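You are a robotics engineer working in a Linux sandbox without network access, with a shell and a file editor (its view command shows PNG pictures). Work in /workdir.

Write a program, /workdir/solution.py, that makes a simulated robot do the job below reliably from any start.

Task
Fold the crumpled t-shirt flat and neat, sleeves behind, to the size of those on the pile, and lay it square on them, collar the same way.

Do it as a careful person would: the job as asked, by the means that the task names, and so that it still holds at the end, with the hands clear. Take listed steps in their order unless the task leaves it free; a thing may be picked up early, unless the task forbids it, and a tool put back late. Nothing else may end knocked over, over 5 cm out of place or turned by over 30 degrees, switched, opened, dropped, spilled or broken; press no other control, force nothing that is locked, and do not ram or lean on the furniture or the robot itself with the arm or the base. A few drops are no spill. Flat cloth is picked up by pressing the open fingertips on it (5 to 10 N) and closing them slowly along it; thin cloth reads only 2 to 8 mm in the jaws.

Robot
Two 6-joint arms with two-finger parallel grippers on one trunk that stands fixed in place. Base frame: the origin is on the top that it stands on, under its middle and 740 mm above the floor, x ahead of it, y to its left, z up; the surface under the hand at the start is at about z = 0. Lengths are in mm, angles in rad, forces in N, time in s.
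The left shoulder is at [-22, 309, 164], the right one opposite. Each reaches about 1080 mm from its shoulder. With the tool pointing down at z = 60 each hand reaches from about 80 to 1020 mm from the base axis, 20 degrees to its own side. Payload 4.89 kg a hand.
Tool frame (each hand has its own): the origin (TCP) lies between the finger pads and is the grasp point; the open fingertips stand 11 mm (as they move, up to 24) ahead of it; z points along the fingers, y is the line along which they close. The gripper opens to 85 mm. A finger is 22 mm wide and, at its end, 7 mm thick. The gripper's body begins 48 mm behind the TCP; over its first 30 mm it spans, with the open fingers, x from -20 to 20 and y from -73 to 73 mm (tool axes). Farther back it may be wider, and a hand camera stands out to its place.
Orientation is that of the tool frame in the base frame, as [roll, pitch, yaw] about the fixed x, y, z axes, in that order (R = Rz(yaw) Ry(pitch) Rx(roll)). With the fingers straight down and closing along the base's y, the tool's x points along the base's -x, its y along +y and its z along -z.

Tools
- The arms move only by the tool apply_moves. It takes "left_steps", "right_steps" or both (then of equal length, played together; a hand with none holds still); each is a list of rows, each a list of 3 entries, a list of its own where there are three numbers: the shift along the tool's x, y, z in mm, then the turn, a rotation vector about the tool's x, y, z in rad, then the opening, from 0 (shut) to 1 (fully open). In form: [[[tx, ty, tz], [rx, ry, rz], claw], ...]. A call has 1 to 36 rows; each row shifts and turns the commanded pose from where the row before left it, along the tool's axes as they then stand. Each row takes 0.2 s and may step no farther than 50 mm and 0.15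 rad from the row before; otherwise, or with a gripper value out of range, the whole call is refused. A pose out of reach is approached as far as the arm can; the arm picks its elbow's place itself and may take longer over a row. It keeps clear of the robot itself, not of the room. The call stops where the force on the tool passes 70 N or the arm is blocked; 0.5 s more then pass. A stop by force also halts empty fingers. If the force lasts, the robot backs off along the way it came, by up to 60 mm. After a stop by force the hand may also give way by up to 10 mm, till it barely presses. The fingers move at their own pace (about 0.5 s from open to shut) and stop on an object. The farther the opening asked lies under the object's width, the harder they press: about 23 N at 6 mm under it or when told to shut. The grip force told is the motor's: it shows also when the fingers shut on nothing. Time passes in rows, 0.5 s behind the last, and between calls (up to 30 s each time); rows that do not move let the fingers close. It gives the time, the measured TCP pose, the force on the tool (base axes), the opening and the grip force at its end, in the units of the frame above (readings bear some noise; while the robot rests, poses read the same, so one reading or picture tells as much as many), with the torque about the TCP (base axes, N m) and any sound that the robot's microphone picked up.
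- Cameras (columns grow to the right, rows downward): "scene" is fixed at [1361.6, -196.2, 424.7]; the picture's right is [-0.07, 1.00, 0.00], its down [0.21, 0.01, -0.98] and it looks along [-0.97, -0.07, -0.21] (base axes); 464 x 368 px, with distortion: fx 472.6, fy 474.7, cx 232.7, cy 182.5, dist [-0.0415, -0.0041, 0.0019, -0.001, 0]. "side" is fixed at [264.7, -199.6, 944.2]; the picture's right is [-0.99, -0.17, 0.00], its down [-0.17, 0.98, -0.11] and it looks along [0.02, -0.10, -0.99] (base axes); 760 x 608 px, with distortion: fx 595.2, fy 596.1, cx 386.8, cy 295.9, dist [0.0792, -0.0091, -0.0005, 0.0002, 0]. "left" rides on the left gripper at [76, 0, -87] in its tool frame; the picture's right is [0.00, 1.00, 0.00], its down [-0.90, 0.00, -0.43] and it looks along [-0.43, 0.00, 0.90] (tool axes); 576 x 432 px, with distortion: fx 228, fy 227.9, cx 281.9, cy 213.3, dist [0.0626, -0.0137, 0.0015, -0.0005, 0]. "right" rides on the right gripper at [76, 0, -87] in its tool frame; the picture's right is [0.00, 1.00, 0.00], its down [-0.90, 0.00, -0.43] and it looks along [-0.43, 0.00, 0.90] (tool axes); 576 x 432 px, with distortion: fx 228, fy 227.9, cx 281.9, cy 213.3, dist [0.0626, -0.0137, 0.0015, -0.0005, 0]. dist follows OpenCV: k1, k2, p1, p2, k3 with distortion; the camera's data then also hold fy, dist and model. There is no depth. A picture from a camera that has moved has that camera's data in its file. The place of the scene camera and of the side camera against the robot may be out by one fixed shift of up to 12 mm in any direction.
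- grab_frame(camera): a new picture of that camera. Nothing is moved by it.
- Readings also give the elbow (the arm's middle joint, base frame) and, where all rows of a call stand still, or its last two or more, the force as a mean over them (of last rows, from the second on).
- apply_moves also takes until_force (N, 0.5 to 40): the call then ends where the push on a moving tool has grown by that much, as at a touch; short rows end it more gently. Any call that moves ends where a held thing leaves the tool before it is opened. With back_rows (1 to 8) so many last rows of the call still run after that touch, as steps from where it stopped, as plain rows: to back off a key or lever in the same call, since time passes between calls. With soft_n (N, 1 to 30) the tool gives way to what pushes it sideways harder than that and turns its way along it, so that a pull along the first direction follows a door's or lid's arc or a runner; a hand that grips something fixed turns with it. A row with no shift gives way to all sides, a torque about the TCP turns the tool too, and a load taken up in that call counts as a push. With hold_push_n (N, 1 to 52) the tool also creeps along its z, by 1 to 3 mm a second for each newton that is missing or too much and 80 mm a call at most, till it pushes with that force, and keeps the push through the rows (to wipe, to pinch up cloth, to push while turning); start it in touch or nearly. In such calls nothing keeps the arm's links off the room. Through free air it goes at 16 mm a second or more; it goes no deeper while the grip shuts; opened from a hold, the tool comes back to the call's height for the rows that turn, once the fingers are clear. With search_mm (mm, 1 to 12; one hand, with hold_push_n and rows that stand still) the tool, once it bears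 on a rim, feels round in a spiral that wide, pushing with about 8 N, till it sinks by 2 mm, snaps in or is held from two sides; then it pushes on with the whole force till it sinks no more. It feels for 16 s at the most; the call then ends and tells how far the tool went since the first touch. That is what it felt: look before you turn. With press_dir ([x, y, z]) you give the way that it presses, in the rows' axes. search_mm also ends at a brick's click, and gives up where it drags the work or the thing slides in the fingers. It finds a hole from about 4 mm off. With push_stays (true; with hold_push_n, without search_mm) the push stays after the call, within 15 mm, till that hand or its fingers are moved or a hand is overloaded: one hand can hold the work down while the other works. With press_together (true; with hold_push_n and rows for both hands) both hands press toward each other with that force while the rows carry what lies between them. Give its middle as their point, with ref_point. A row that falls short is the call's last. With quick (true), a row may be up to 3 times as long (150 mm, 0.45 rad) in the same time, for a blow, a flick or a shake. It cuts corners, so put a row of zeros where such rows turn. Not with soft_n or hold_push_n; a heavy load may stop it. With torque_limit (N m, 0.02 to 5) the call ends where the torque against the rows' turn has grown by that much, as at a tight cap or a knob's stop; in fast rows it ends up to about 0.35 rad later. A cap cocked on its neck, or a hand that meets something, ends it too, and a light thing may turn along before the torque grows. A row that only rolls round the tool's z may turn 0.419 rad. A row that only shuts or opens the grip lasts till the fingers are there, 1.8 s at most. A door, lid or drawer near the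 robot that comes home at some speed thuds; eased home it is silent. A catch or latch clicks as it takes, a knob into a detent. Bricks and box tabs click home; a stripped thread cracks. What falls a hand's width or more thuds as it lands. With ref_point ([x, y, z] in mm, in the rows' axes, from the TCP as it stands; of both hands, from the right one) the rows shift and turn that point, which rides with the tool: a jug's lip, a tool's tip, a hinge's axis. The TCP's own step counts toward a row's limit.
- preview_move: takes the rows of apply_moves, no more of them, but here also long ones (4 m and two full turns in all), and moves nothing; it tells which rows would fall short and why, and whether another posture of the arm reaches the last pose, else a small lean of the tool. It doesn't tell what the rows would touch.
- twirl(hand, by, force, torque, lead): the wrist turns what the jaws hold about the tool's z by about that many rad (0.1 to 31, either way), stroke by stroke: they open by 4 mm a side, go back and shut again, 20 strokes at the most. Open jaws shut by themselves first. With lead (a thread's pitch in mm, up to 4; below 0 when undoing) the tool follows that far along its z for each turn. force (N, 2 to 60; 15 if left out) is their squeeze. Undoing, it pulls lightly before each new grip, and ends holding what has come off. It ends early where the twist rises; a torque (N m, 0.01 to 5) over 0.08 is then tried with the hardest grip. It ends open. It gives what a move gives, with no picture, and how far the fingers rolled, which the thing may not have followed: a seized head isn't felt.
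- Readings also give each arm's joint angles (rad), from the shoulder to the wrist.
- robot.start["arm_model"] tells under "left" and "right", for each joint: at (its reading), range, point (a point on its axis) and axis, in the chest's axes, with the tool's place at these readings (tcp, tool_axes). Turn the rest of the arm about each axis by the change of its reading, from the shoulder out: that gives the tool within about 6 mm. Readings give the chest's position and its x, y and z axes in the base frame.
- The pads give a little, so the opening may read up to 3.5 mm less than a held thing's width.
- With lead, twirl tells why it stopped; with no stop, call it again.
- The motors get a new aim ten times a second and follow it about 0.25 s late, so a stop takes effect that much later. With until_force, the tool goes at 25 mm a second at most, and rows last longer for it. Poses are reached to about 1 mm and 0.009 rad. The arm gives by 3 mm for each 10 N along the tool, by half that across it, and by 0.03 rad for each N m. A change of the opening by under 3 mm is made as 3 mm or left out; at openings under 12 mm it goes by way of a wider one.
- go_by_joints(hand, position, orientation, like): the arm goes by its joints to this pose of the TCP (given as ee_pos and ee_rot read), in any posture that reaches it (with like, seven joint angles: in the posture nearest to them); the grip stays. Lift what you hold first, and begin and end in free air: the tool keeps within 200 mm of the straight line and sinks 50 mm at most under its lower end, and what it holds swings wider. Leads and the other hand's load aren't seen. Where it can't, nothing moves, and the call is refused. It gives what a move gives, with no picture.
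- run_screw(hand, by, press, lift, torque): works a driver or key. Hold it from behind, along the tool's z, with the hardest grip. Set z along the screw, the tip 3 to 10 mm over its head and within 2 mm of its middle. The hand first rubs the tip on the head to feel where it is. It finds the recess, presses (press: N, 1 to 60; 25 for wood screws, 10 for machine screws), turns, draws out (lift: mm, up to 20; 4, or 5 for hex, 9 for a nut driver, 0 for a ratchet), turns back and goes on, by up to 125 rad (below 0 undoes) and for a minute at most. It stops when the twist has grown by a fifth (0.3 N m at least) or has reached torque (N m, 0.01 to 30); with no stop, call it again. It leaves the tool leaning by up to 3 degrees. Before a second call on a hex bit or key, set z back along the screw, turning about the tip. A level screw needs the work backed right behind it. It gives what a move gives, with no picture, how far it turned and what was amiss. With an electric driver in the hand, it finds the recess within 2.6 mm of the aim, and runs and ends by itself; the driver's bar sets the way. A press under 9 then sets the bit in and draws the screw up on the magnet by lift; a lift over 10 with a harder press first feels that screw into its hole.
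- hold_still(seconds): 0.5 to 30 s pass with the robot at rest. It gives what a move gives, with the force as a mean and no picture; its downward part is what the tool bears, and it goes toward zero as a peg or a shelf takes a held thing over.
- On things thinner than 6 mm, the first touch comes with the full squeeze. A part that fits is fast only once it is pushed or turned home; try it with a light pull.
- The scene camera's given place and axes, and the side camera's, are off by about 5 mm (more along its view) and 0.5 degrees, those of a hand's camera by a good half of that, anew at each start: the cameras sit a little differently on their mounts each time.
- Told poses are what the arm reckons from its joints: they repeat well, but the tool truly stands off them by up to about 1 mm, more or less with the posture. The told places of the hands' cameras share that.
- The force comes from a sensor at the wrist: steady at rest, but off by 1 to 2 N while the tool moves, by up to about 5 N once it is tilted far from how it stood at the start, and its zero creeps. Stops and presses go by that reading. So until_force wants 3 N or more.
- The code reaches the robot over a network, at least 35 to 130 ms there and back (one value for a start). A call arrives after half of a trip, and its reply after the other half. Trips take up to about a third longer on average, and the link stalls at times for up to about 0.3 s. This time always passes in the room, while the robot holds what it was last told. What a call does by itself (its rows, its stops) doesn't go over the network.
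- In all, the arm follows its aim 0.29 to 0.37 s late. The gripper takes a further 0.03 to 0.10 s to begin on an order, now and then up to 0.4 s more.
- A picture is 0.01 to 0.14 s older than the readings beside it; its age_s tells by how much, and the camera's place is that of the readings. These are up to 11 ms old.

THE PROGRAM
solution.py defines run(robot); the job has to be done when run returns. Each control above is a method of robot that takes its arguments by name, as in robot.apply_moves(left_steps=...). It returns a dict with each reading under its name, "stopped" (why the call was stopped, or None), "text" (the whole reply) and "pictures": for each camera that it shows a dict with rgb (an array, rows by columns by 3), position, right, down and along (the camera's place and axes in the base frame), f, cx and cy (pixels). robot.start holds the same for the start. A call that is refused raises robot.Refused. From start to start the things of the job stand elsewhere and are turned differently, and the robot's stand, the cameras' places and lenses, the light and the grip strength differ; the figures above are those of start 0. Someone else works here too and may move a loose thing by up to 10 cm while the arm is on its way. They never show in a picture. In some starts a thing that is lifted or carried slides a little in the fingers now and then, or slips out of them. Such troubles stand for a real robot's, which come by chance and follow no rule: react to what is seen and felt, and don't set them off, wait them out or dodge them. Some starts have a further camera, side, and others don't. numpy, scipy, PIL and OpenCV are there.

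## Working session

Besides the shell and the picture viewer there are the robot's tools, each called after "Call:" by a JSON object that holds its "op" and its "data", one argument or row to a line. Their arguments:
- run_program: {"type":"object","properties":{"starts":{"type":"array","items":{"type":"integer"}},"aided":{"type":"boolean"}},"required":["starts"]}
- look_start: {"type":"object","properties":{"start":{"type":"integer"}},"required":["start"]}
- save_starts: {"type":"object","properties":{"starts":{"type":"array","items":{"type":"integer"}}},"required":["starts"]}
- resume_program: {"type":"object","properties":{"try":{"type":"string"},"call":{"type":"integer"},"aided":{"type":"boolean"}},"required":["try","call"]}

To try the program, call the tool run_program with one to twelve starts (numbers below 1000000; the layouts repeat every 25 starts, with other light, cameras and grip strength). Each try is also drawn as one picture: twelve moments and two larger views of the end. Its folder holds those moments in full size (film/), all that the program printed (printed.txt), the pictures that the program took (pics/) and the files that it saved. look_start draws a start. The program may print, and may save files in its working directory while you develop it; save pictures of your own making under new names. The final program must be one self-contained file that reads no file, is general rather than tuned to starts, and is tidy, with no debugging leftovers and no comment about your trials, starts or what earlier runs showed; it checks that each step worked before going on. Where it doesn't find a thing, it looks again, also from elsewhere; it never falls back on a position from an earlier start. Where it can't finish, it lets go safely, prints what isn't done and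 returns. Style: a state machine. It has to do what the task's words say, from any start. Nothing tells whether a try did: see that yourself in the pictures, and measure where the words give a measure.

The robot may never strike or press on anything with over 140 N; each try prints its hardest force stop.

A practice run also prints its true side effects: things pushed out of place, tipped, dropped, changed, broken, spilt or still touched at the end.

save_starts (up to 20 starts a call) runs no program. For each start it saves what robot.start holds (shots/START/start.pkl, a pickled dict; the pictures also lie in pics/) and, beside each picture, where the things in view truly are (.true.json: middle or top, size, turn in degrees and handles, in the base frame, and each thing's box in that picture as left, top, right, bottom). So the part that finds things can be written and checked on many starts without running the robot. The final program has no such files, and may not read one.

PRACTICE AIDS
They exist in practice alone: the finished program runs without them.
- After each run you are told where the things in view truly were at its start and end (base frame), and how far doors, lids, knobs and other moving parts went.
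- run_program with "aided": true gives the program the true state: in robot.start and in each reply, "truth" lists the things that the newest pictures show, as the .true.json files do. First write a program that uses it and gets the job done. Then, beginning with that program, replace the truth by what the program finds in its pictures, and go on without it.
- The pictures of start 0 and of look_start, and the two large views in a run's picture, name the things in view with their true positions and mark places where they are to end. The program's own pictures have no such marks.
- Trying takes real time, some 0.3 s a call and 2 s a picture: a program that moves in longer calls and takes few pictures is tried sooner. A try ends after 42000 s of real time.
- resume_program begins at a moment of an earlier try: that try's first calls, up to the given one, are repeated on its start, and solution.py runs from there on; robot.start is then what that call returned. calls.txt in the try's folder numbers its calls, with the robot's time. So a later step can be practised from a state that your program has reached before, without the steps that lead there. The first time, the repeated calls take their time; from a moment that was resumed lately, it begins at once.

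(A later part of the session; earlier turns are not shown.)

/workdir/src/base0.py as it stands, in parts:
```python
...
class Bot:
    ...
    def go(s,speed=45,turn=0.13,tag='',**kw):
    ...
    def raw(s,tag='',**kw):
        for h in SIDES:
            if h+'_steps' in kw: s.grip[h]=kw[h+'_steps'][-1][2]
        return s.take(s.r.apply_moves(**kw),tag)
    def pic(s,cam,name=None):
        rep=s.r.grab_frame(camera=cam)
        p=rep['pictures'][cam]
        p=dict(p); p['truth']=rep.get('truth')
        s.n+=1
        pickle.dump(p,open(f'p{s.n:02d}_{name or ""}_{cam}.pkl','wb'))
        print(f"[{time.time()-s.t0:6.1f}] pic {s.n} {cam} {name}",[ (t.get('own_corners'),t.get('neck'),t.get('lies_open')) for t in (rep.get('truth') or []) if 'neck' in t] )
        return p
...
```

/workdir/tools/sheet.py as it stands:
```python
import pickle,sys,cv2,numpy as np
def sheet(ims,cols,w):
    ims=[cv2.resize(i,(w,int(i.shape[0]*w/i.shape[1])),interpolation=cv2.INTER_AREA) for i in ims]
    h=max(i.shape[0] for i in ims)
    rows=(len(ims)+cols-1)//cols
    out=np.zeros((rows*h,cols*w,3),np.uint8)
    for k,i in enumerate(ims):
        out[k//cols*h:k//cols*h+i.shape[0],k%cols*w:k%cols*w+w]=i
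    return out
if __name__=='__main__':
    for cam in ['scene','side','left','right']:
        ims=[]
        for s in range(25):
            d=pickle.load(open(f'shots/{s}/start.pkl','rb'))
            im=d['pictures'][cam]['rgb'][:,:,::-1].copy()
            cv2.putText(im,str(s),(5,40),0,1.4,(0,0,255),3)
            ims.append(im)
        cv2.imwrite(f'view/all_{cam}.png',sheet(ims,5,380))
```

View /workdir/view/a.png

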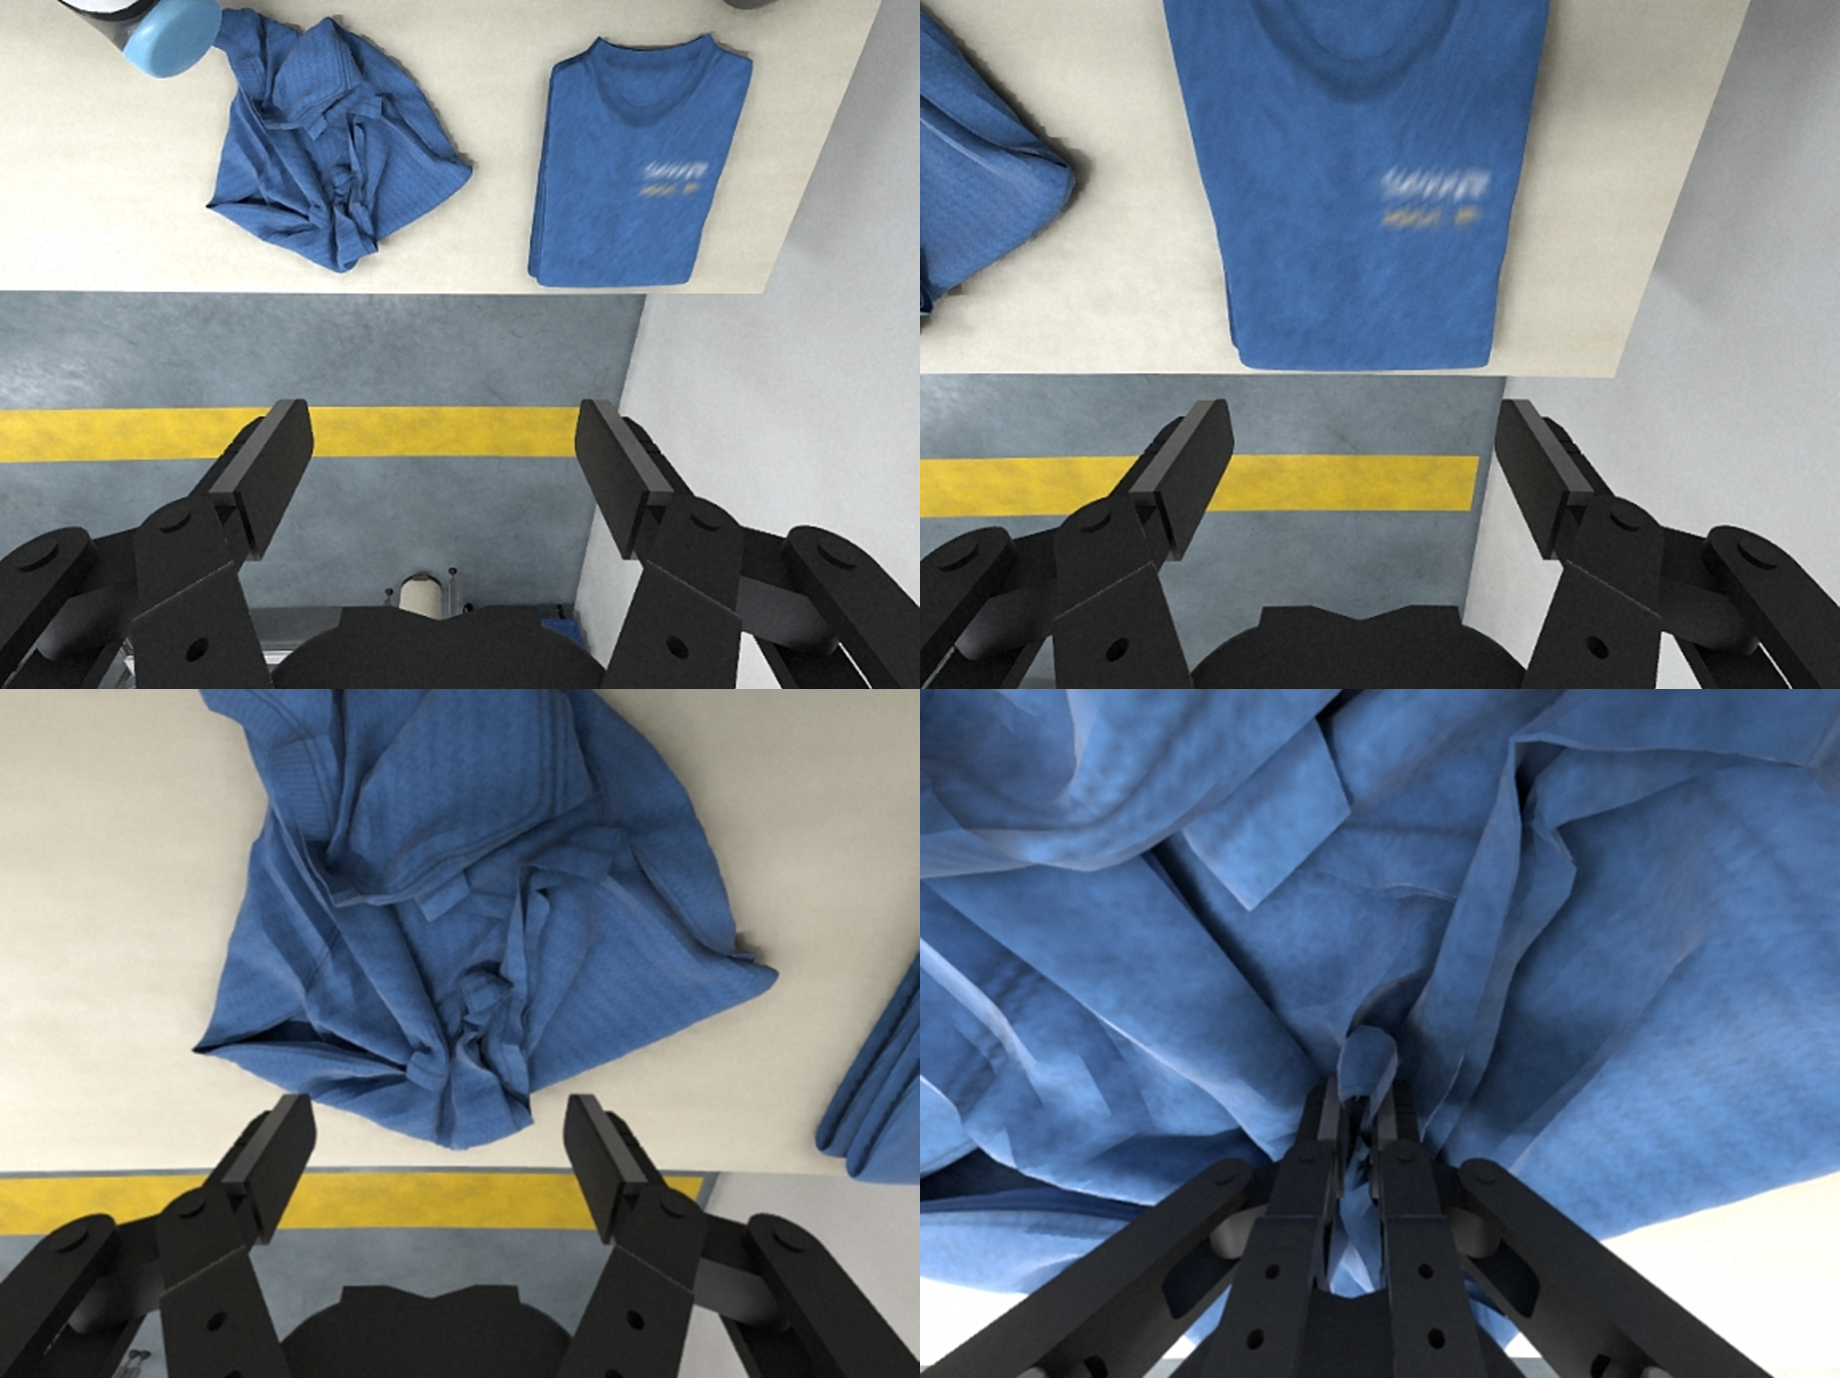

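```bash
cd /workdir; cat > tools/kin.py <<'E'
import numpy as np,pickle
from scipy.spatial.transform import Rotation as Rot
def down(yaw=0.0,pitch=0.0,roll=0.0):
    return (Rot.from_euler('z',yaw)*Rot.from_euler('y',-pitch)*Rot.from_euler('x',roll)).as_matrix()@np.diag([-1.,1,-1])
class Kin:
    def __init__(s,m,chest):
        idx=[0,1,3,4,5,6]
        s.at=np.array(m['at'])[idx]; s.rng=np.array(m['range'])[idx]; s.pt=np.array(m['point'])[idx]+chest; s.ax=np.array(m['axis'])[idx]
        s.ax/=np.linalg.norm(s.ax,axis=1)[:,None]
        s.tcp=np.array(m['tcp'])+chest; s.R=np.array(m['tool_axes']).T
    def fk(s,q):
        R=np.eye(3); t=np.zeros(3); P=[];A=[]
        for i in range(6):
            P.append(R@s.pt[i]+t); A.append(R@s.ax[i])
            r=Rot.from_rotvec(s.ax[i]*(q[i]-s.at[i])).as_matrix()
            t=t+R@(s.pt[i]-r@s.pt[i]); R=R@r
        return R@s.tcp+t,R@s.R,np.array(P),np.array(A)
    def ik(s,p,R,q=None):
        q=s.at.copy() if q is None else q.copy()
        for it in range(100):
            pp,RR,P,A=s.fk(q)
            e=np.r_[p-pp,300*Rot.from_matrix(R@RR.T).as_rotvec()]
            if np.linalg.norm(e)<0.5: break
            J=np.r_[np.cross(A,pp-P).T,300*A.T]
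            dq=J.T@np.linalg.solve(J@J.T+100*np.eye(6),e)
            q=np.clip(q+dq*min(1,0.3/np.abs(dq).max()),s.rng[:,0],s.rng[:,1])
        return q,np.linalg.norm(e)
d=pickle.load(open('/workdir/shots/0/start.pkl','rb'))
K={h:Kin(d['arm_model'][h],np.array(d['chest position'])) for h in ('left','right')}
def zmax(h,x,y,R):
    q=None;best=None
    for z in range(100,1300,20):
        q,e=K[h].ik(np.array([x,y,z],float),R,q)
        if e<2 and q[2]>0.3: best=z
        elif best: break
    return best
if __name__=='__main__':
    for pitch in (0,0.5,1.0,1.57):
        print('pitch',pitch)
        for x in (200,350,500,650,800):
            print(x,'R',[zmax('right',x,y,down(0,pitch)) for y in (-800,-600,-400,-200,0,200,400)],'L',[zmax('left',x,y,down(0,pitch)) for y in (-600,-400,-200,0,200,400)])
E
python3 tools/kin.py
```

```text
pitch 0
200 R [660, 720, 720, 720, 660, 520, 280] L [None, 280, 520, 660, 720, 720]
350 R [640, 700, 700, 680, 620, 480, 180] L [None, 180, 480, 620, 680, 700]
500 R [580, 640, 660, 620, 560, 400, None] L [None, None, 400, 560, 620, 660]
650 R [460, 540, 560, 540, 440, 220, None] L [None, None, 220, 440, 540, 560]
800 R [280, 400, 420, 380, 240, None, None] L [None, None, None, 240, 380, 420]
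pitch 0.5
200 R [700, 720, None, 780, 720, 580, 340] L [None, 340, 580, 720, 780, None]
350 R [700, 760, 780, 780, 700, 580, 300] L [None, 300, 580, 700, 780, 780]
500 R [680, 740, 760, 740, 680, 520, 200] L [None, 200, 520, 680, 740, 760]
650 R [620, 680, 700, 680, 600, 420, None] L [None, None, 420, 600, 680, 700]
800 R [500, 580, 600, 580, 460, 200, None] L [None, None, 200, 460, 580, 600]
pitch 1.0
200 R [720, 740, None, 860, 800, 660, 420] L [None, 420, 660, 800, 880, None]
350 R [760, 780, None, 900, 820, 680, 420] L [None, 420, 680, 820, 900, None]
500 R [800, 860, 900, 880, 800, 660, 360] L [None, 360, 660, 800, 880, 900]
650 R [760, 840, 860, 820, 740, 580, None] L [None, None, 580, 740, 820, 860]
800 R [660, 740, 760, 740, 640, 420, None] L [None, None, 420, 640, 740, 760]
pitch 1.57
200 R [None, None, None, None, None, None, None] L [None, None, None, None, None, None]
350 R [None, None, None, 1040, 960, 780, None] L [None, None, 780, 960, 1040, None]
500 R [960, 1020, None, 1020, 920, 760, None] L [None, None, 760, 920, 1020, None]
650 R [900, 980, 1000, 960, 860, 660, None] L [None, None, 660, 860, 960, 1000]
800 R [780, 880, 900, 860, 760, 440, None] L [None, None, 440, 760, 860, 900]
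```

```bash
cd /workdir; cat > src/e2.py <<'E'
def shirt(b):
    return [t for t in b.last['truth'] if 'neck' in t][0]
def look(b,cam,name):
    p=b.pic(cam,name); b.last['truth']=p['truth']; return shirt(b)
def qpinch(b,h,xy,R,var):
    op=0.45
    b.go(**{h:[([xy[0],xy[1],110],R,op),([xy[0],xy[1],60],R,op)]},tag='over')
    if var==0:
        b.go(**{h:[([xy[0],xy[1],32],R,op)]},speed=15,tag='down')
        b.raw(**{h+'_steps':[[[0,0,0],[0,0,0],0]]},hold_push_n=6,tag='pinch')
    elif var==1:
        b.go(**{h:[([xy[0],xy[1],30],R,op)]},speed=15,tag='down')
        b.raw(**{h+'_steps':[[[0,0,0],[0,0,0],0]]},tag='pinch')
    else:
        b.go(**{h:[([xy[0],xy[1],36],R,op)]},speed=15,tag='down')
        b.raw(**{h+'_steps':[[[0,0,0.3],[0,0,0],op*(1-(i+1)/4)] for i in range(4)]},tag='pinch')
def run(robot):
    b=Bot(robot)
    t=shirt(b); var={309:0,304:1,289:2}[round(t['centre'][0])]
    print('variant',var,time.ctime())
    A=np.array(t['own_corners'][0])
    b.go(left=[([400,100,300],down(0),0.45)],right=[([A[0],A[1],150],down(0),0.45)])
    qpinch(b,'right',A,down(0),var)
    b.go(right=[([A[0]+30,A[1]-30,150],),([A[0]+80,A[1]-200,150],)])
    t=look(b,'side','a')
    B=np.array(t['own_corners'][1])
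    qpinch(b,'left',B,down(0),var)
    b.go(left=[([400,0,300],down(0,0.3)),([560,110,800],down(0,1.2))],right=[([430,-350,300],down(0,0.3)),([560,-350,800],down(0,1.2))])
    look(b,'scene','hang'); look(b,'left','hang')
    b.go(left=[([700,130,700],down(0,1.0)),([700,130,400],down(0,0.6))],right=[([700,-370,700],down(0,1.0)),([700,-370,400],down(0,0.6))])
    look(b,'scene','over'); look(b,'side','over')
    b.go(left=[([600,130,80],down(0,0.0)),([300,130,80],down(0,0))],right=[([600,-370,80],down(0,0.0)),([300,-370,80],down(0,0))])
    look(b,'scene','drag'); look(b,'side','drag')
    print(time.ctime())
E
cat src/base0.py src/e2.py > solution.py
```

```text
(no output)
```

Call:
{"op": "run_program", "data": {
  "starts": [0,1,2],
  "aided": true
}}

```text
start 0: the program ran to its end; ended at 27 s after 18 calls; force stops 0; side effects: work tee is still touched; picture: runs/005_start0/film.png
truly, at the start (base frame, mm): blue work t-shirt middle [309.0, -197.0, 16.0], its own corners (two of the hem, then the upper outer ends) [[358.0, -182.0, 36.0], [266.0, -102.0, 38.0], [250.0, -196.0, 35.0], [386.0, -224.0, 43.0]], the middle of its top edge [216.0, -293.0, 35.0], 30% lying open; folded blue t-shirt middle [347.0, 294.0, 29.0], turned 91.0 degrees
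truly, at the end (base frame, mm): blue work t-shirt middle [496.0, -150.0, -95.0], its own corners (two of the hem, then the upper outer ends) [[301.0, -364.0, 72.0], [301.0, 132.0, 68.0], [557.0, 136.0, -258.0], [587.0, -398.0, -256.0]], the middle of its top edge [549.0, -148.0, -348.0], 41% lying open; folded blue t-shirt middle [347.0, 294.0, 29.0], turned 91.0 degrees; folded blue t-shirt middle [329.0, 289.0, 9.0], turned 89.0 degrees
 -0.4] []
[  11.7] t=4.1 over rows=3 stop=None l:[399.8, 99.9, 299.8] w=38.4 F=[-0.3, 0.6, -0.5] r:[358.3, -181.9, 60.6] w=38.0 F=[0.9, -0.7, -0.8] []
[  35.6] t=5.2 down rows=2 stop=None l:[399.7, 99.8, 299.8] w=38.4 F=[-0.2, 0.6, -0.3] r:[358.5, -182.0, 32.6] w=38.0 F=[0.3, -0.3, 0.9] []
[ 122.7] t=7.0 pinch stop=None l:[399.7, 99.8, 299.9] w=38.4 F=[-0.3, 0.6, -0.6] r:[359.0, -181.5, 30.8] w=6.8 F=[-0.3, -0.2, 5.3] []
[ 183.6] t=9.1  rows=7 stop=None l:[399.8, 99.7, 299.8] w=38.4 F=[-0.4, 0.4, -0.5] r:[436.8, -382.6, 149.1] w=6.8 F=[0.7, -0.9, -0.5] []
[ 186.6] pic 1 side a [([[437.0, -381.0, 140.0], [284.0, -113.0, 37.0], [252.0, -198.0, 34.0], [400.0, -254.0, 32.0]], [214.0, -294.0, 35.0], 0.29)]
[ 251.6] t=11.8 over rows=9 stop=None l:[283.1, -111.6, 60.4] w=38.4 F=[0.8, 0.5, -0.5] r:[437.0, -382.6, 149.1] w=6.8 F=[0.5, -0.5, -0.7] []
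[ 287.5] t=12.9 down rows=2 stop=None l:[283.9, -113.5, 32.0] w=38.4 F=[0.0, 0.3, 2.2] r:[437.0, -382.6, 149.1] w=6.8 F=[0.5, -0.6, -0.6] []
[ 360.0] t=14.7 pinch stop=None l:[284.3, -113.8, 31.1] w=2.3 F=[-1.0, 1.0, 5.2] r:[437.0, -382.6, 149.1] w=6.8 F=[0.4, -0.5, -0.4] []
[ 497.5] t=19.2  rows=19 stop=None l:[559.7, 106.2, 799.0] w=2.0 F=[2.5, -11.6, 0.8] r:[559.0, -347.3, 801.4] w=6.8 F=[1.6, 7.5, -7.0] []
[ 500.7] pic 2 scene hang [([[568.0, -346.0, 799.0], [576.0, 106.0, 796.0], [586.0, 71.0, 233.0], [593.0, -393.0, 310.0]], [608.0, -259.0, 186.0], 0.1)]
[ 504.1] pic 3 left hang [([[568.0, -346.0, 799.0], [576.0, 106.0, 796.0], [593.0, 69.0, 233.0], [579.0, -397.0, 311.0]], [615.0, -260.0, 186.0], 0.1)]
[ 565.5] t=22.3  rows=11 stop=None l:[701.0, 127.4, 402.2] w=2.3 F=[1.6, -20.7, 0.9] r:[703.0, -367.0, 401.1] w=8.1 F=[0.4, 17.4, -4.0] []
[ 567.7] pic 4 scene over [([[707.0, -365.0, 395.0], [712.0, 127.0, 391.0], [723.0, 108.0, -149.0], [782.0, -393.0, -109.0]], [722.0, -203.0, -224.0], 0.09)]
[ 570.7] pic 5 side over [([[707.0, -365.0, 395.0], [712.0, 127.0, 391.0], [731.0, 108.0, -149.0], [784.0, -392.0, -109.0]], [731.0, -203.0, -224.0], 0.09)]
[ 668.3] t=26.5  rows=15 stop=None l:[299.3, 132.2, 83.5] w=2.3 F=[2.5, -17.9, -0.6] r:[299.8, -366.0, 80.2] w=8.5 F=[1.1, 18.3, -0.8] []
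[ 670.8] pic 6 scene drag [([[301.0, -364.0, 72.0], [301.0, 132.0, 68.0], [549.0, 139.0, -259.0], [575.0, -404.0, -257.0]], [544.0, -149.0, -349.0], 0.41)]
[ 674.3] pic 7 side drag [([[301.0, -364.0, 72.0], [301.0, 132.0, 68.0], [555.0, 137.0, -258.0], [583.0, -400.0, -256.0]], [547.0, -148.0, -348.0], 0.41)]
Mon Dec 28 20:01:37 2026

start 1: the program ran to its end; ended at 30 s after 18 calls; force stops 0; side effects: work tee is still touched; picture: runs/005_start1/film.png
truly, at the start (base frame, mm): blue work t-shirt middle [304.0, -154.0, 16.0], its own corners (two of the hem, then the upper outer ends) [[349.0, -131.0, 36.0], [245.0, -67.0, 38.0], [245.0, -162.0, 35.0], [384.0, -167.0, 43.0]], the middle of its top edge [228.0, -264.0, 35.0], 30% lying open
truly, at the end (base frame, mm): blue work t-shirt middle [495.0, -158.0, -100.0], its own corners (two of the hem, then the upper outer ends) [[296.0, -365.0, 78.0], [296.0, 130.0, 69.0], [526.0, 83.0, -266.0], [610.0, -372.0, -258.0]], the middle of its top edge [558.0, -160.0, -357.0], 39% lying open; folded blue t-shirt middle [329.0, 289.0, 9.0], turned 89.0 degrees; folded blue t-shirt middle [347.0, 294.0, 29.0], turned 91.0 degrees
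1.0, 0.0] []
[  12.4] t=4.0 over rows=3 stop=None l:[399.8, 99.4, 300.0] w=38.0 F=[0.5, -0.6, 0.1] r:[350.1, -130.4, 60.3] w=38.0 F=[-0.1, -0.6, 0.6] []
[  48.7] t=5.3 down rows=3 stop=None l:[399.8, 99.4, 300.0] w=38.0 F=[0.7, -0.4, -0.1] r:[349.2, -130.5, 30.3] w=38.0 F=[-0.5, -0.3, 2.9] []
[ 100.8] t=6.4 pinch stop=None l:[399.8, 99.4, 300.0] w=38.0 F=[0.4, -0.4, 0.0] r:[349.1, -130.5, 30.1] w=6.8 F=[-0.5, -0.3, 1.5] []
[ 170.2] t=8.5  rows=7 stop=None l:[399.8, 99.3, 300.0] w=38.0 F=[0.7, -0.6, 0.1] r:[428.5, -331.9, 148.9] w=6.8 F=[-0.4, 0.3, -0.3] []
[ 173.2] pic 1 side a [([[426.0, -330.0, 146.0], [271.0, -79.0, 37.0], [250.0, -167.0, 34.0], [406.0, -208.0, 33.0]], [222.0, -268.0, 35.0], 0.29)]
[ 236.1] t=11.1 over rows=9 stop=None l:[271.3, -79.0, 60.3] w=38.0 F=[0.2, -0.3, 0.0] r:[428.6, -331.7, 148.8] w=6.8 F=[-0.3, 0.3, -0.1] []
[ 274.8] t=12.4 down rows=3 stop=None l:[271.3, -79.0, 31.3] w=38.0 F=[0.6, 0.2, 4.1] r:[428.6, -331.8, 148.8] w=6.8 F=[-0.3, 0.2, 0.1] []
[ 509.3] t=18.1 pinch stop=None l:[271.4, -79.2, 31.8] w=3.2 F=[-0.1, -0.2, 5.7] r:[428.6, -331.7, 148.8] w=6.8 F=[-0.3, 0.4, -0.1] []
[ 627.5] t=22.6  rows=19 stop=None l:[561.9, 106.8, 799.0] w=4.0 F=[-1.6, -7.7, -1.1] r:[561.2, -350.4, 801.5] w=7.2 F=[-2.2, 7.2, -1.9] []
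[ 630.6] pic 2 scene hang [([[563.0, -349.0, 799.0], [573.0, 108.0, 790.0], [575.0, 14.0, 231.0], [632.0, -393.0, 316.0]], [627.0, -272.0, 192.0], 0.11)]
[ 633.4] pic 3 left hang [([[563.0, -349.0, 799.0], [573.0, 108.0, 790.0], [579.0, 11.0, 232.0], [632.0, -394.0, 316.0]], [632.0, -270.0, 192.0], 0.11)]
[ 716.3] t=25.7  rows=11 stop=None l:[701.8, 127.8, 401.0] w=2.0 F=[-0.4, -16.6, -0.1] r:[702.9, -367.6, 399.9] w=7.6 F=[-2.0, 15.3, -1.2] []
[ 718.6] pic 4 scene over [([[703.0, -367.0, 396.0], [706.0, 128.0, 387.0], [708.0, 46.0, -164.0], [792.0, -350.0, -102.0]], [730.0, -224.0, -222.0], 0.09)]
[ 721.4] pic 5 side over [([[703.0, -367.0, 396.0], [706.0, 128.0, 387.0], [712.0, 48.0, -164.0], [796.0, -348.0, -102.0]], [734.0, -225.0, -222.0], 0.09)]
[ 798.9] t=29.5  rows=15 stop=None l:[300.4, 130.3, 82.0] w=2.0 F=[1.2, -16.7, 0.2] r:[298.6, -365.9, 80.7] w=7.6 F=[-0.1, 15.1, -0.7] []
[ 801.1] pic 6 scene drag [([[296.0, -365.0, 78.0], [296.0, 130.0, 69.0], [525.0, 82.0, -267.0], [616.0, -363.0, -256.0]], [566.0, -157.0, -356.0], 0.39)]
[ 804.1] pic 7 side drag [([[296.0, -365.0, 78.0], [296.0, 130.0, 69.0], [527.0, 83.0, -266.0], [611.0, -369.0, -257.0]], [561.0, -159.0, -357.0], 0.38)]
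Mon Dec 28 20:03:49 2026

start 2: the program ran to its end; ended at 43 s after 18 calls; force stops 0; side effects: work tee is still touched; picture: runs/005_start2/film.png
truly, at the start (base frame, mm): blue work t-shirt middle [289.0, -202.0, 16.0], its own corners (two of the hem, then the upper outer ends) [[324.0, -165.0, 36.0], [204.0, -140.0, 38.0], [236.0, -230.0, 35.0], [369.0, -187.0, 43.0]], the middle of its top edge [255.0, -331.0, 35.0], 29% lying open; folded blue t-shirt middle [347.0, 294.0, 29.0], turned 91.0 degrees; folded blue t-shirt middle [329.0, 289.0, 9.0], turned 89.0 degrees
truly, at the end (base frame, mm): blue work t-shirt middle [493.0, -152.0, -100.0], its own corners (two of the hem, then the upper outer ends) [[290.0, -369.0, 80.0], [299.0, 131.0, 69.0], [495.0, 73.0, -262.0], [558.0, -410.0, -266.0]], the middle of its top edge [549.0, -145.0, -354.0], 39% lying open; folded blue t-shirt middle [329.0, 289.0, 9.0], turned 89.0 degrees; folded blue t-shirt middle [347.0, 294.0, 29.0], turned 91.0 degrees
37.9 F=[0.1, 0.3, -0.1] []
[   9.9] t=4.0 over rows=3 stop=None l:[399.8, 99.7, 300.0] w=37.9 F=[0.2, 0.1, 0.1] r:[324.3, -164.9, 59.8] w=37.9 F=[0.0, 0.4, 0.0] []
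[  28.7] t=5.2 down rows=2 stop=None l:[399.8, 99.7, 300.0] w=37.9 F=[0.2, 0.3, -0.2] r:[324.1, -165.3, 36.5] w=37.9 F=[0.4, 0.3, 1.4] []
[ 241.1] t=12.2 pinch stop=None l:[399.8, 99.7, 300.0] w=37.9 F=[0.4, 0.1, 0.0] r:[324.2, -165.1, 34.9] w=6.4 F=[0.3, 0.2, 1.2] []
[ 308.7] t=14.4  rows=7 stop=None l:[399.8, 99.6, 300.0] w=37.9 F=[0.4, 0.3, -0.1] r:[403.6, -364.7, 149.1] w=6.4 F=[-0.1, 0.5, -0.7] []
[ 313.2] pic 1 side a [([[397.0, -366.0, 147.0], [231.0, -147.0, 37.0], [241.0, -236.0, 34.0], [397.0, -252.0, 41.0]], [247.0, -340.0, 35.0], 0.26)]
[ 392.0] t=17.4 over rows=10 stop=None l:[230.3, -147.0, 60.9] w=37.9 F=[-0.1, 0.4, 0.5] r:[403.8, -364.9, 149.0] w=6.4 F=[0.0, 0.8, -0.7] []
[ 425.0] t=18.5 down rows=2 stop=None l:[231.2, -146.6, 36.1] w=37.9 F=[0.5, 0.3, 1.1] r:[403.8, -364.8, 149.0] w=6.4 F=[0.1, 0.8, -0.7] []
[ 760.7] t=30.5 pinch stop=None l:[231.3, -146.7, 34.7] w=2.0 F=[0.4, -0.2, 1.3] r:[403.8, -364.8, 149.0] w=6.4 F=[0.0, 0.9, -0.6] []
[ 872.7] t=35.3  rows=20 stop=None l:[557.5, 107.2, 801.3] w=2.4 F=[0.7, -7.3, 2.5] r:[559.6, -351.3, 801.7] w=7.1 F=[2.3, 10.9, -1.8] []
[ 875.2] pic 2 scene hang [([[560.0, -353.0, 794.0], [572.0, 107.0, 795.0], [550.0, 45.0, 237.0], [565.0, -395.0, 318.0]], [637.0, -259.0, 193.0], 0.11)]
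[ 878.7] pic 3 left hang [([[560.0, -353.0, 794.0], [572.0, 108.0, 795.0], [539.0, 37.0, 238.0], [561.0, -397.0, 319.0]], [637.0, -259.0, 193.0], 0.11)]
[ 937.5] t=38.8  rows=11 stop=None l:[701.3, 131.5, 402.8] w=2.4 F=[1.2, -16.7, 2.0] r:[702.2, -366.5, 399.0] w=6.9 F=[0.2, 19.5, -1.4] []
[ 939.7] pic 4 scene over [([[695.0, -368.0, 391.0], [709.0, 132.0, 390.0], [689.0, 84.0, -159.0], [752.0, -401.0, -103.0]], [757.0, -214.0, -221.0], 0.1)]
[ 942.8] pic 5 side over [([[695.0, -368.0, 391.0], [709.0, 132.0, 390.0], [675.0, 73.0, -159.0], [752.0, -404.0, -102.0]], [757.0, -213.0, -220.0], 0.1)]
[1000.5] t=42.8  rows=15 stop=None l:[299.7, 130.4, 83.6] w=2.4 F=[1.8, -17.7, -0.1] r:[299.9, -367.7, 81.9] w=6.0 F=[0.0, 18.3, -0.6] []
[1002.9] pic 6 scene drag [([[290.0, -369.0, 80.0], [299.0, 131.0, 68.0], [498.0, 68.0, -263.0], [562.0, -413.0, -265.0]], [561.0, -145.0, -354.0], 0.4)]
[1006.2] pic 7 side drag [([[290.0, -369.0, 80.0], [299.0, 131.0, 69.0], [495.0, 71.0, -263.0], [557.0, -412.0, -265.0]], [554.0, -144.0, -354.0], 0.4)]
Mon Dec 28 20:07:10 2026
```

```bash
cd /workdir; ls runs; for d in runs/00[5-7]*; do echo $d; cut -c1-330 $d/printed.txt; done
```

```text
002_start1
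004_start0
005_start0
005_start1
005_start2
runs/005_start0
variant 0 Mon Dec 28 19:50:23 2026
[   4.9] t=2.7  rows=8 stop=None l:[399.7, 99.8, 299.8] w=38.4 F=[-0.5, 0.3, -0.5] r:[358.0, -181.2, 149.9] w=38.0 F=[0.2, -1.0, -0.4] []
[  11.7] t=4.1 over rows=3 stop=None l:[399.8, 99.9, 299.8] w=38.4 F=[-0.3, 0.6, -0.5] r:[358.3, -181.9, 60.6] w=38.0 F=[0.9, -0.7, -0.8] []
[  35.6] t=5.2 down rows=2 stop=None l:[399.7, 99.8, 299.8] w=38.4 F=[-0.2, 0.6, -0.3] r:[358.5, -182.0, 32.6] w=38.0 F=[0.3, -0.3, 0.9] []
[ 122.7] t=7.0 pinch stop=None l:[399.7, 99.8, 299.9] w=38.4 F=[-0.3, 0.6, -0.6] r:[359.0, -181.5, 30.8] w=6.8 F=[-0.3, -0.2, 5.3] []
[ 183.6] t=9.1  rows=7 stop=None l:[399.8, 99.7, 299.8] w=38.4 F=[-0.4, 0.4, -0.5] r:[436.8, -382.6, 149.1] w=6.8 F=[0.7, -0.9, -0.5] []
[ 186.6] pic 1 side a [([[437.0, -381.0, 140.0], [284.0, -113.0, 37.0], [252.0, -198.0, 34.0], [400.0, -254.0, 32.0]], [214.0, -294.0, 35.0], 0.29)]
[ 251.6] t=11.8 over rows=9 stop=None l:[283.1, -111.6, 60.4] w=38.4 F=[0.8, 0.5, -0.5] r:[437.0, -382.6, 149.1] w=6.8 F=[0.5, -0.5, -0.7] []
[ 287.5] t=12.9 down rows=2 stop=None l:[283.9, -113.5, 32.0] w=38.4 F=[0.0, 0.3, 2.2] r:[437.0, -382.6, 149.1] w=6.8 F=[0.5, -0.6, -0.6] []
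[ 360.0] t=14.7 pinch stop=None l:[284.3, -113.8, 31.1] w=2.3 F=[-1.0, 1.0, 5.2] r:[437.0, -382.6, 149.1] w=6.8 F=[0.4, -0.5, -0.4] []
[ 497.5] t=19.2  rows=19 stop=None l:[559.7, 106.2, 799.0] w=2.0 F=[2.5, -11.6, 0.8] r:[559.0, -347.3, 801.4] w=6.8 F=[1.6, 7.5, -7.0] []
[ 500.7] pic 2 scene hang [([[568.0, -346.0, 799.0], [576.0, 106.0, 796.0], [586.0, 71.0, 233.0], [593.0, -393.0, 310.0]], [608.0, -259.0, 186.0], 0.1)]
[ 504.1] pic 3 left hang [([[568.0, -346.0, 799.0], [576.0, 106.0, 796.0], [593.0, 69.0, 233.0], [579.0, -397.0, 311.0]], [615.0, -260.0, 186.0], 0.1)]
[ 565.5] t=22.3  rows=11 stop=None l:[701.0, 127.4, 402.2] w=2.3 F=[1.6, -20.7, 0.9] r:[703.0, -367.0, 401.1] w=8.1 F=[0.4, 17.4, -4.0] []
[ 567.7] pic 4 scene over [([[707.0, -365.0, 395.0], [712.0, 127.0, 391.0], [723.0, 108.0, -149.0], [782.0, -393.0, -109.0]], [722.0, -203.0, -224.0], 0.09)]
[ 570.7] pic 5 side over [([[707.0, -365.0, 395.0], [712.0, 127.0, 391.0], [731.0, 108.0, -149.0], [784.0, -392.0, -109.0]], [731.0, -203.0, -224.0], 0.09)]
[ 668.3] t=26.5  rows=15 stop=None l:[299.3, 132.2, 83.5] w=2.3 F=[2.5, -17.9, -0.6] r:[299.8, -366.0, 80.2] w=8.5 F=[1.1, 18.3, -0.8] []
[ 670.8] pic 6 scene drag [([[301.0, -364.0, 72.0], [301.0, 132.0, 68.0], [549.0, 139.0, -259.0], [575.0, -404.0, -257.0]], [544.0, -149.0, -349.0], 0.41)]
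[ 674.3] pic 7 side drag [([[301.0, -364.0, 72.0], [301.0, 132.0, 68.0], [555.0, 137.0, -258.0], [583.0, -400.0, -256.0]], [547.0, -148.0, -348.0], 0.41)]
Mon Dec 28 20:01:37 2026
runs/005_start1
variant 1 Mon Dec 28 19:50:25 2026
[   4.7] t=2.7  rows=10 stop=None l:[399.8, 99.8, 300.0] w=38.0 F=[0.4, -0.6, 0.1] r:[347.8, -131.1, 149.6] w=38.0 F=[0.0, -1.0, 0.0] []
[  12.4] t=4.0 over rows=3 stop=None l:[399.8, 99.4, 300.0] w=38.0 F=[0.5, -0.6, 0.1] r:[350.1, -130.4, 60.3] w=38.0 F=[-0.1, -0.6, 0.6] []
[  48.7] t=5.3 down rows=3 stop=None l:[399.8, 99.4, 300.0] w=38.0 F=[0.7, -0.4, -0.1] r:[349.2, -130.5, 30.3] w=38.0 F=[-0.5, -0.3, 2.9] []
[ 100.8] t=6.4 pinch stop=None l:[399.8, 99.4, 300.0] w=38.0 F=[0.4, -0.4, 0.0] r:[349.1, -130.5, 30.1] w=6.8 F=[-0.5, -0.3, 1.5] []
[ 170.2] t=8.5  rows=7 stop=None l:[399.8, 99.3, 300.0] w=38.0 F=[0.7, -0.6, 0.1] r:[428.5, -331.9, 148.9] w=6.8 F=[-0.4, 0.3, -0.3] []
[ 173.2] pic 1 side a [([[426.0, -330.0, 146.0], [271.0, -79.0, 37.0], [250.0, -167.0, 34.0], [406.0, -208.0, 33.0]], [222.0, -268.0, 35.0], 0.29)]
[ 236.1] t=11.1 over rows=9 stop=None l:[271.3, -79.0, 60.3] w=38.0 F=[0.2, -0.3, 0.0] r:[428.6, -331.7, 148.8] w=6.8 F=[-0.3, 0.3, -0.1] []
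[ 274.8] t=12.4 down rows=3 stop=None l:[271.3, -79.0, 31.3] w=38.0 F=[0.6, 0.2, 4.1] r:[428.6, -331.8, 148.8] w=6.8 F=[-0.3, 0.2, 0.1] []
[ 509.3] t=18.1 pinch stop=None l:[271.4, -79.2, 31.8] w=3.2 F=[-0.1, -0.2, 5.7] r:[428.6, -331.7, 148.8] w=6.8 F=[-0.3, 0.4, -0.1] []
[ 627.5] t=22.6  rows=19 stop=None l:[561.9, 106.8, 799.0] w=4.0 F=[-1.6, -7.7, -1.1] r:[561.2, -350.4, 801.5] w=7.2 F=[-2.2, 7.2, -1.9] []
[ 630.6] pic 2 scene hang [([[563.0, -349.0, 799.0], [573.0, 108.0, 790.0], [575.0, 14.0, 231.0], [632.0, -393.0, 316.0]], [627.0, -272.0, 192.0], 0.11)]
[ 633.4] pic 3 left hang [([[563.0, -349.0, 799.0], [573.0, 108.0, 790.0], [579.0, 11.0, 232.0], [632.0, -394.0, 316.0]], [632.0, -270.0, 192.0], 0.11)]
[ 716.3] t=25.7  rows=11 stop=None l:[701.8, 127.8, 401.0] w=2.0 F=[-0.4, -16.6, -0.1] r:[702.9, -367.6, 399.9] w=7.6 F=[-2.0, 15.3, -1.2] []
[ 718.6] pic 4 scene over [([[703.0, -367.0, 396.0], [706.0, 128.0, 387.0], [708.0, 46.0, -164.0], [792.0, -350.0, -102.0]], [730.0, -224.0, -222.0], 0.09)]
[ 721.4] pic 5 side over [([[703.0, -367.0, 396.0], [706.0, 128.0, 387.0], [712.0, 48.0, -164.0], [796.0, -348.0, -102.0]], [734.0, -225.0, -222.0], 0.09)]
[ 798.9] t=29.5  rows=15 stop=None l:[300.4, 130.3, 82.0] w=2.0 F=[1.2, -16.7, 0.2] r:[298.6, -365.9, 80.7] w=7.6 F=[-0.1, 15.1, -0.7] []
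[ 801.1] pic 6 scene drag [([[296.0, -365.0, 78.0], [296.0, 130.0, 69.0], [525.0, 82.0, -267.0], [616.0, -363.0, -256.0]], [566.0, -157.0, -356.0], 0.39)]
[ 804.1] pic 7 side drag [([[296.0, -365.0, 78.0], [296.0, 130.0, 69.0], [527.0, 83.0, -266.0], [611.0, -369.0, -257.0]], [561.0, -159.0, -357.0], 0.38)]
Mon Dec 28 20:03:49 2026
runs/005_start2
variant 2 Mon Dec 28 19:50:24 2026
[   4.7] t=2.6  rows=9 stop=None l:[399.7, 99.9, 299.9] w=37.9 F=[0.2, 0.2, 0.1] r:[322.7, -164.6, 150.7] w=37.9 F=[0.1, 0.3, -0.1] []
[   9.9] t=4.0 over rows=3 stop=None l:[399.8, 99.7, 300.0] w=37.9 F=[0.2, 0.1, 0.1] r:[324.3, -164.9, 59.8] w=37.9 F=[0.0, 0.4, 0.0] []
[  28.7] t=5.2 down rows=2 stop=None l:[399.8, 99.7, 300.0] w=37.9 F=[0.2, 0.3, -0.2] r:[324.1, -165.3, 36.5] w=37.9 F=[0.4, 0.3, 1.4] []
[ 241.1] t=12.2 pinch stop=None l:[399.8, 99.7, 300.0] w=37.9 F=[0.4, 0.1, 0.0] r:[324.2, -165.1, 34.9] w=6.4 F=[0.3, 0.2, 1.2] []
[ 308.7] t=14.4  rows=7 stop=None l:[399.8, 99.6, 300.0] w=37.9 F=[0.4, 0.3, -0.1] r:[403.6, -364.7, 149.1] w=6.4 F=[-0.1, 0.5, -0.7] []
[ 313.2] pic 1 side a [([[397.0, -366.0, 147.0], [231.0, -147.0, 37.0], [241.0, -236.0, 34.0], [397.0, -252.0, 41.0]], [247.0, -340.0, 35.0], 0.26)]
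[ 392.0] t=17.4 over rows=10 stop=None l:[230.3, -147.0, 60.9] w=37.9 F=[-0.1, 0.4, 0.5] r:[403.8, -364.9, 149.0] w=6.4 F=[0.0, 0.8, -0.7] []
[ 425.0] t=18.5 down rows=2 stop=None l:[231.2, -146.6, 36.1] w=37.9 F=[0.5, 0.3, 1.1] r:[403.8, -364.8, 149.0] w=6.4 F=[0.1, 0.8, -0.7] []
[ 760.7] t=30.5 pinch stop=None l:[231.3, -146.7, 34.7] w=2.0 F=[0.4, -0.2, 1.3] r:[403.8, -364.8, 149.0] w=6.4 F=[0.0, 0.9, -0.6] []
[ 872.7] t=35.3  rows=20 stop=None l:[557.5, 107.2, 801.3] w=2.4 F=[0.7, -7.3, 2.5] r:[559.6, -351.3, 801.7] w=7.1 F=[2.3, 10.9, -1.8] []
[ 875.2] pic 2 scene hang [([[560.0, -353.0, 794.0], [572.0, 107.0, 795.0], [550.0, 45.0, 237.0], [565.0, -395.0, 318.0]], [637.0, -259.0, 193.0], 0.11)]
[ 878.7] pic 3 left hang [([[560.0, -353.0, 794.0], [572.0, 108.0, 795.0], [539.0, 37.0, 238.0], [561.0, -397.0, 319.0]], [637.0, -259.0, 193.0], 0.11)]
[ 937.5] t=38.8  rows=11 stop=None l:[701.3, 131.5, 402.8] w=2.4 F=[1.2, -16.7, 2.0] r:[702.2, -366.5, 399.0] w=6.9 F=[0.2, 19.5, -1.4] []
[ 939.7] pic 4 scene over [([[695.0, -368.0, 391.0], [709.0, 132.0, 390.0], [689.0, 84.0, -159.0], [752.0, -401.0, -103.0]], [757.0, -214.0, -221.0], 0.1)]
[ 942.8] pic 5 side over [([[695.0, -368.0, 391.0], [709.0, 132.0, 390.0], [675.0, 73.0, -159.0], [752.0, -404.0, -102.0]], [757.0, -213.0, -220.0], 0.1)]
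[1000.5] t=42.8  rows=15 stop=None l:[299.7, 130.4, 83.6] w=2.4 F=[1.8, -17.7, -0.1] r:[299.9, -367.7, 81.9] w=6.0 F=[0.0, 18.3, -0.6] []
[1002.9] pic 6 scene drag [([[290.0, -369.0, 80.0], [299.0, 131.0, 68.0], [498.0, 68.0, -263.0], [562.0, -413.0, -265.0]], [561.0, -145.0, -354.0], 0.4)]
[1006.2] pic 7 side drag [([[290.0, -369.0, 80.0], [299.0, 131.0, 69.0], [495.0, 71.0, -263.0], [557.0, -412.0, -265.0]], [554.0, -144.0, -354.0], 0.4)]
Mon Dec 28 20:07:10 2026
```

```bash
cd /workdir; cat > tools/show.py <<'E'
import sys,glob,pickle,cv2,numpy as np
sys.path.insert(0,'/workdir/tools')
from sheet import sheet
def load(f):
    if f.endswith('.pkl'): return pickle.load(open(f,'rb'))['rgb'][:,:,::-1].copy()
    return cv2.imread(f)
if __name__=='__main__':
    cols=int(sys.argv[1]); w=int(sys.argv[2]); ims=[]
    for f in sys.argv[3:]:
        im=load(f); im=cv2.resize(im,(w,int(im.shape[0]*w/im.shape[1])),interpolation=cv2.INTER_AREA if im.shape[1]>w else cv2.INTER_CUBIC)
        t=f.split('/'); cv2.putText(im,(t[1] if len(t)>2 else '')+' '+t[-1][:-4],(3,14),0,0.45,(0,0,255),1); ims.append(im)
    cv2.imwrite('/workdir/view/a.png',sheet(ims,cols,w))
E
python3 tools/show.py 3 560 runs/005_start?/p01* runs/005_start?/p02* runs/005_start?/p07*
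```

```text
(no output)
```

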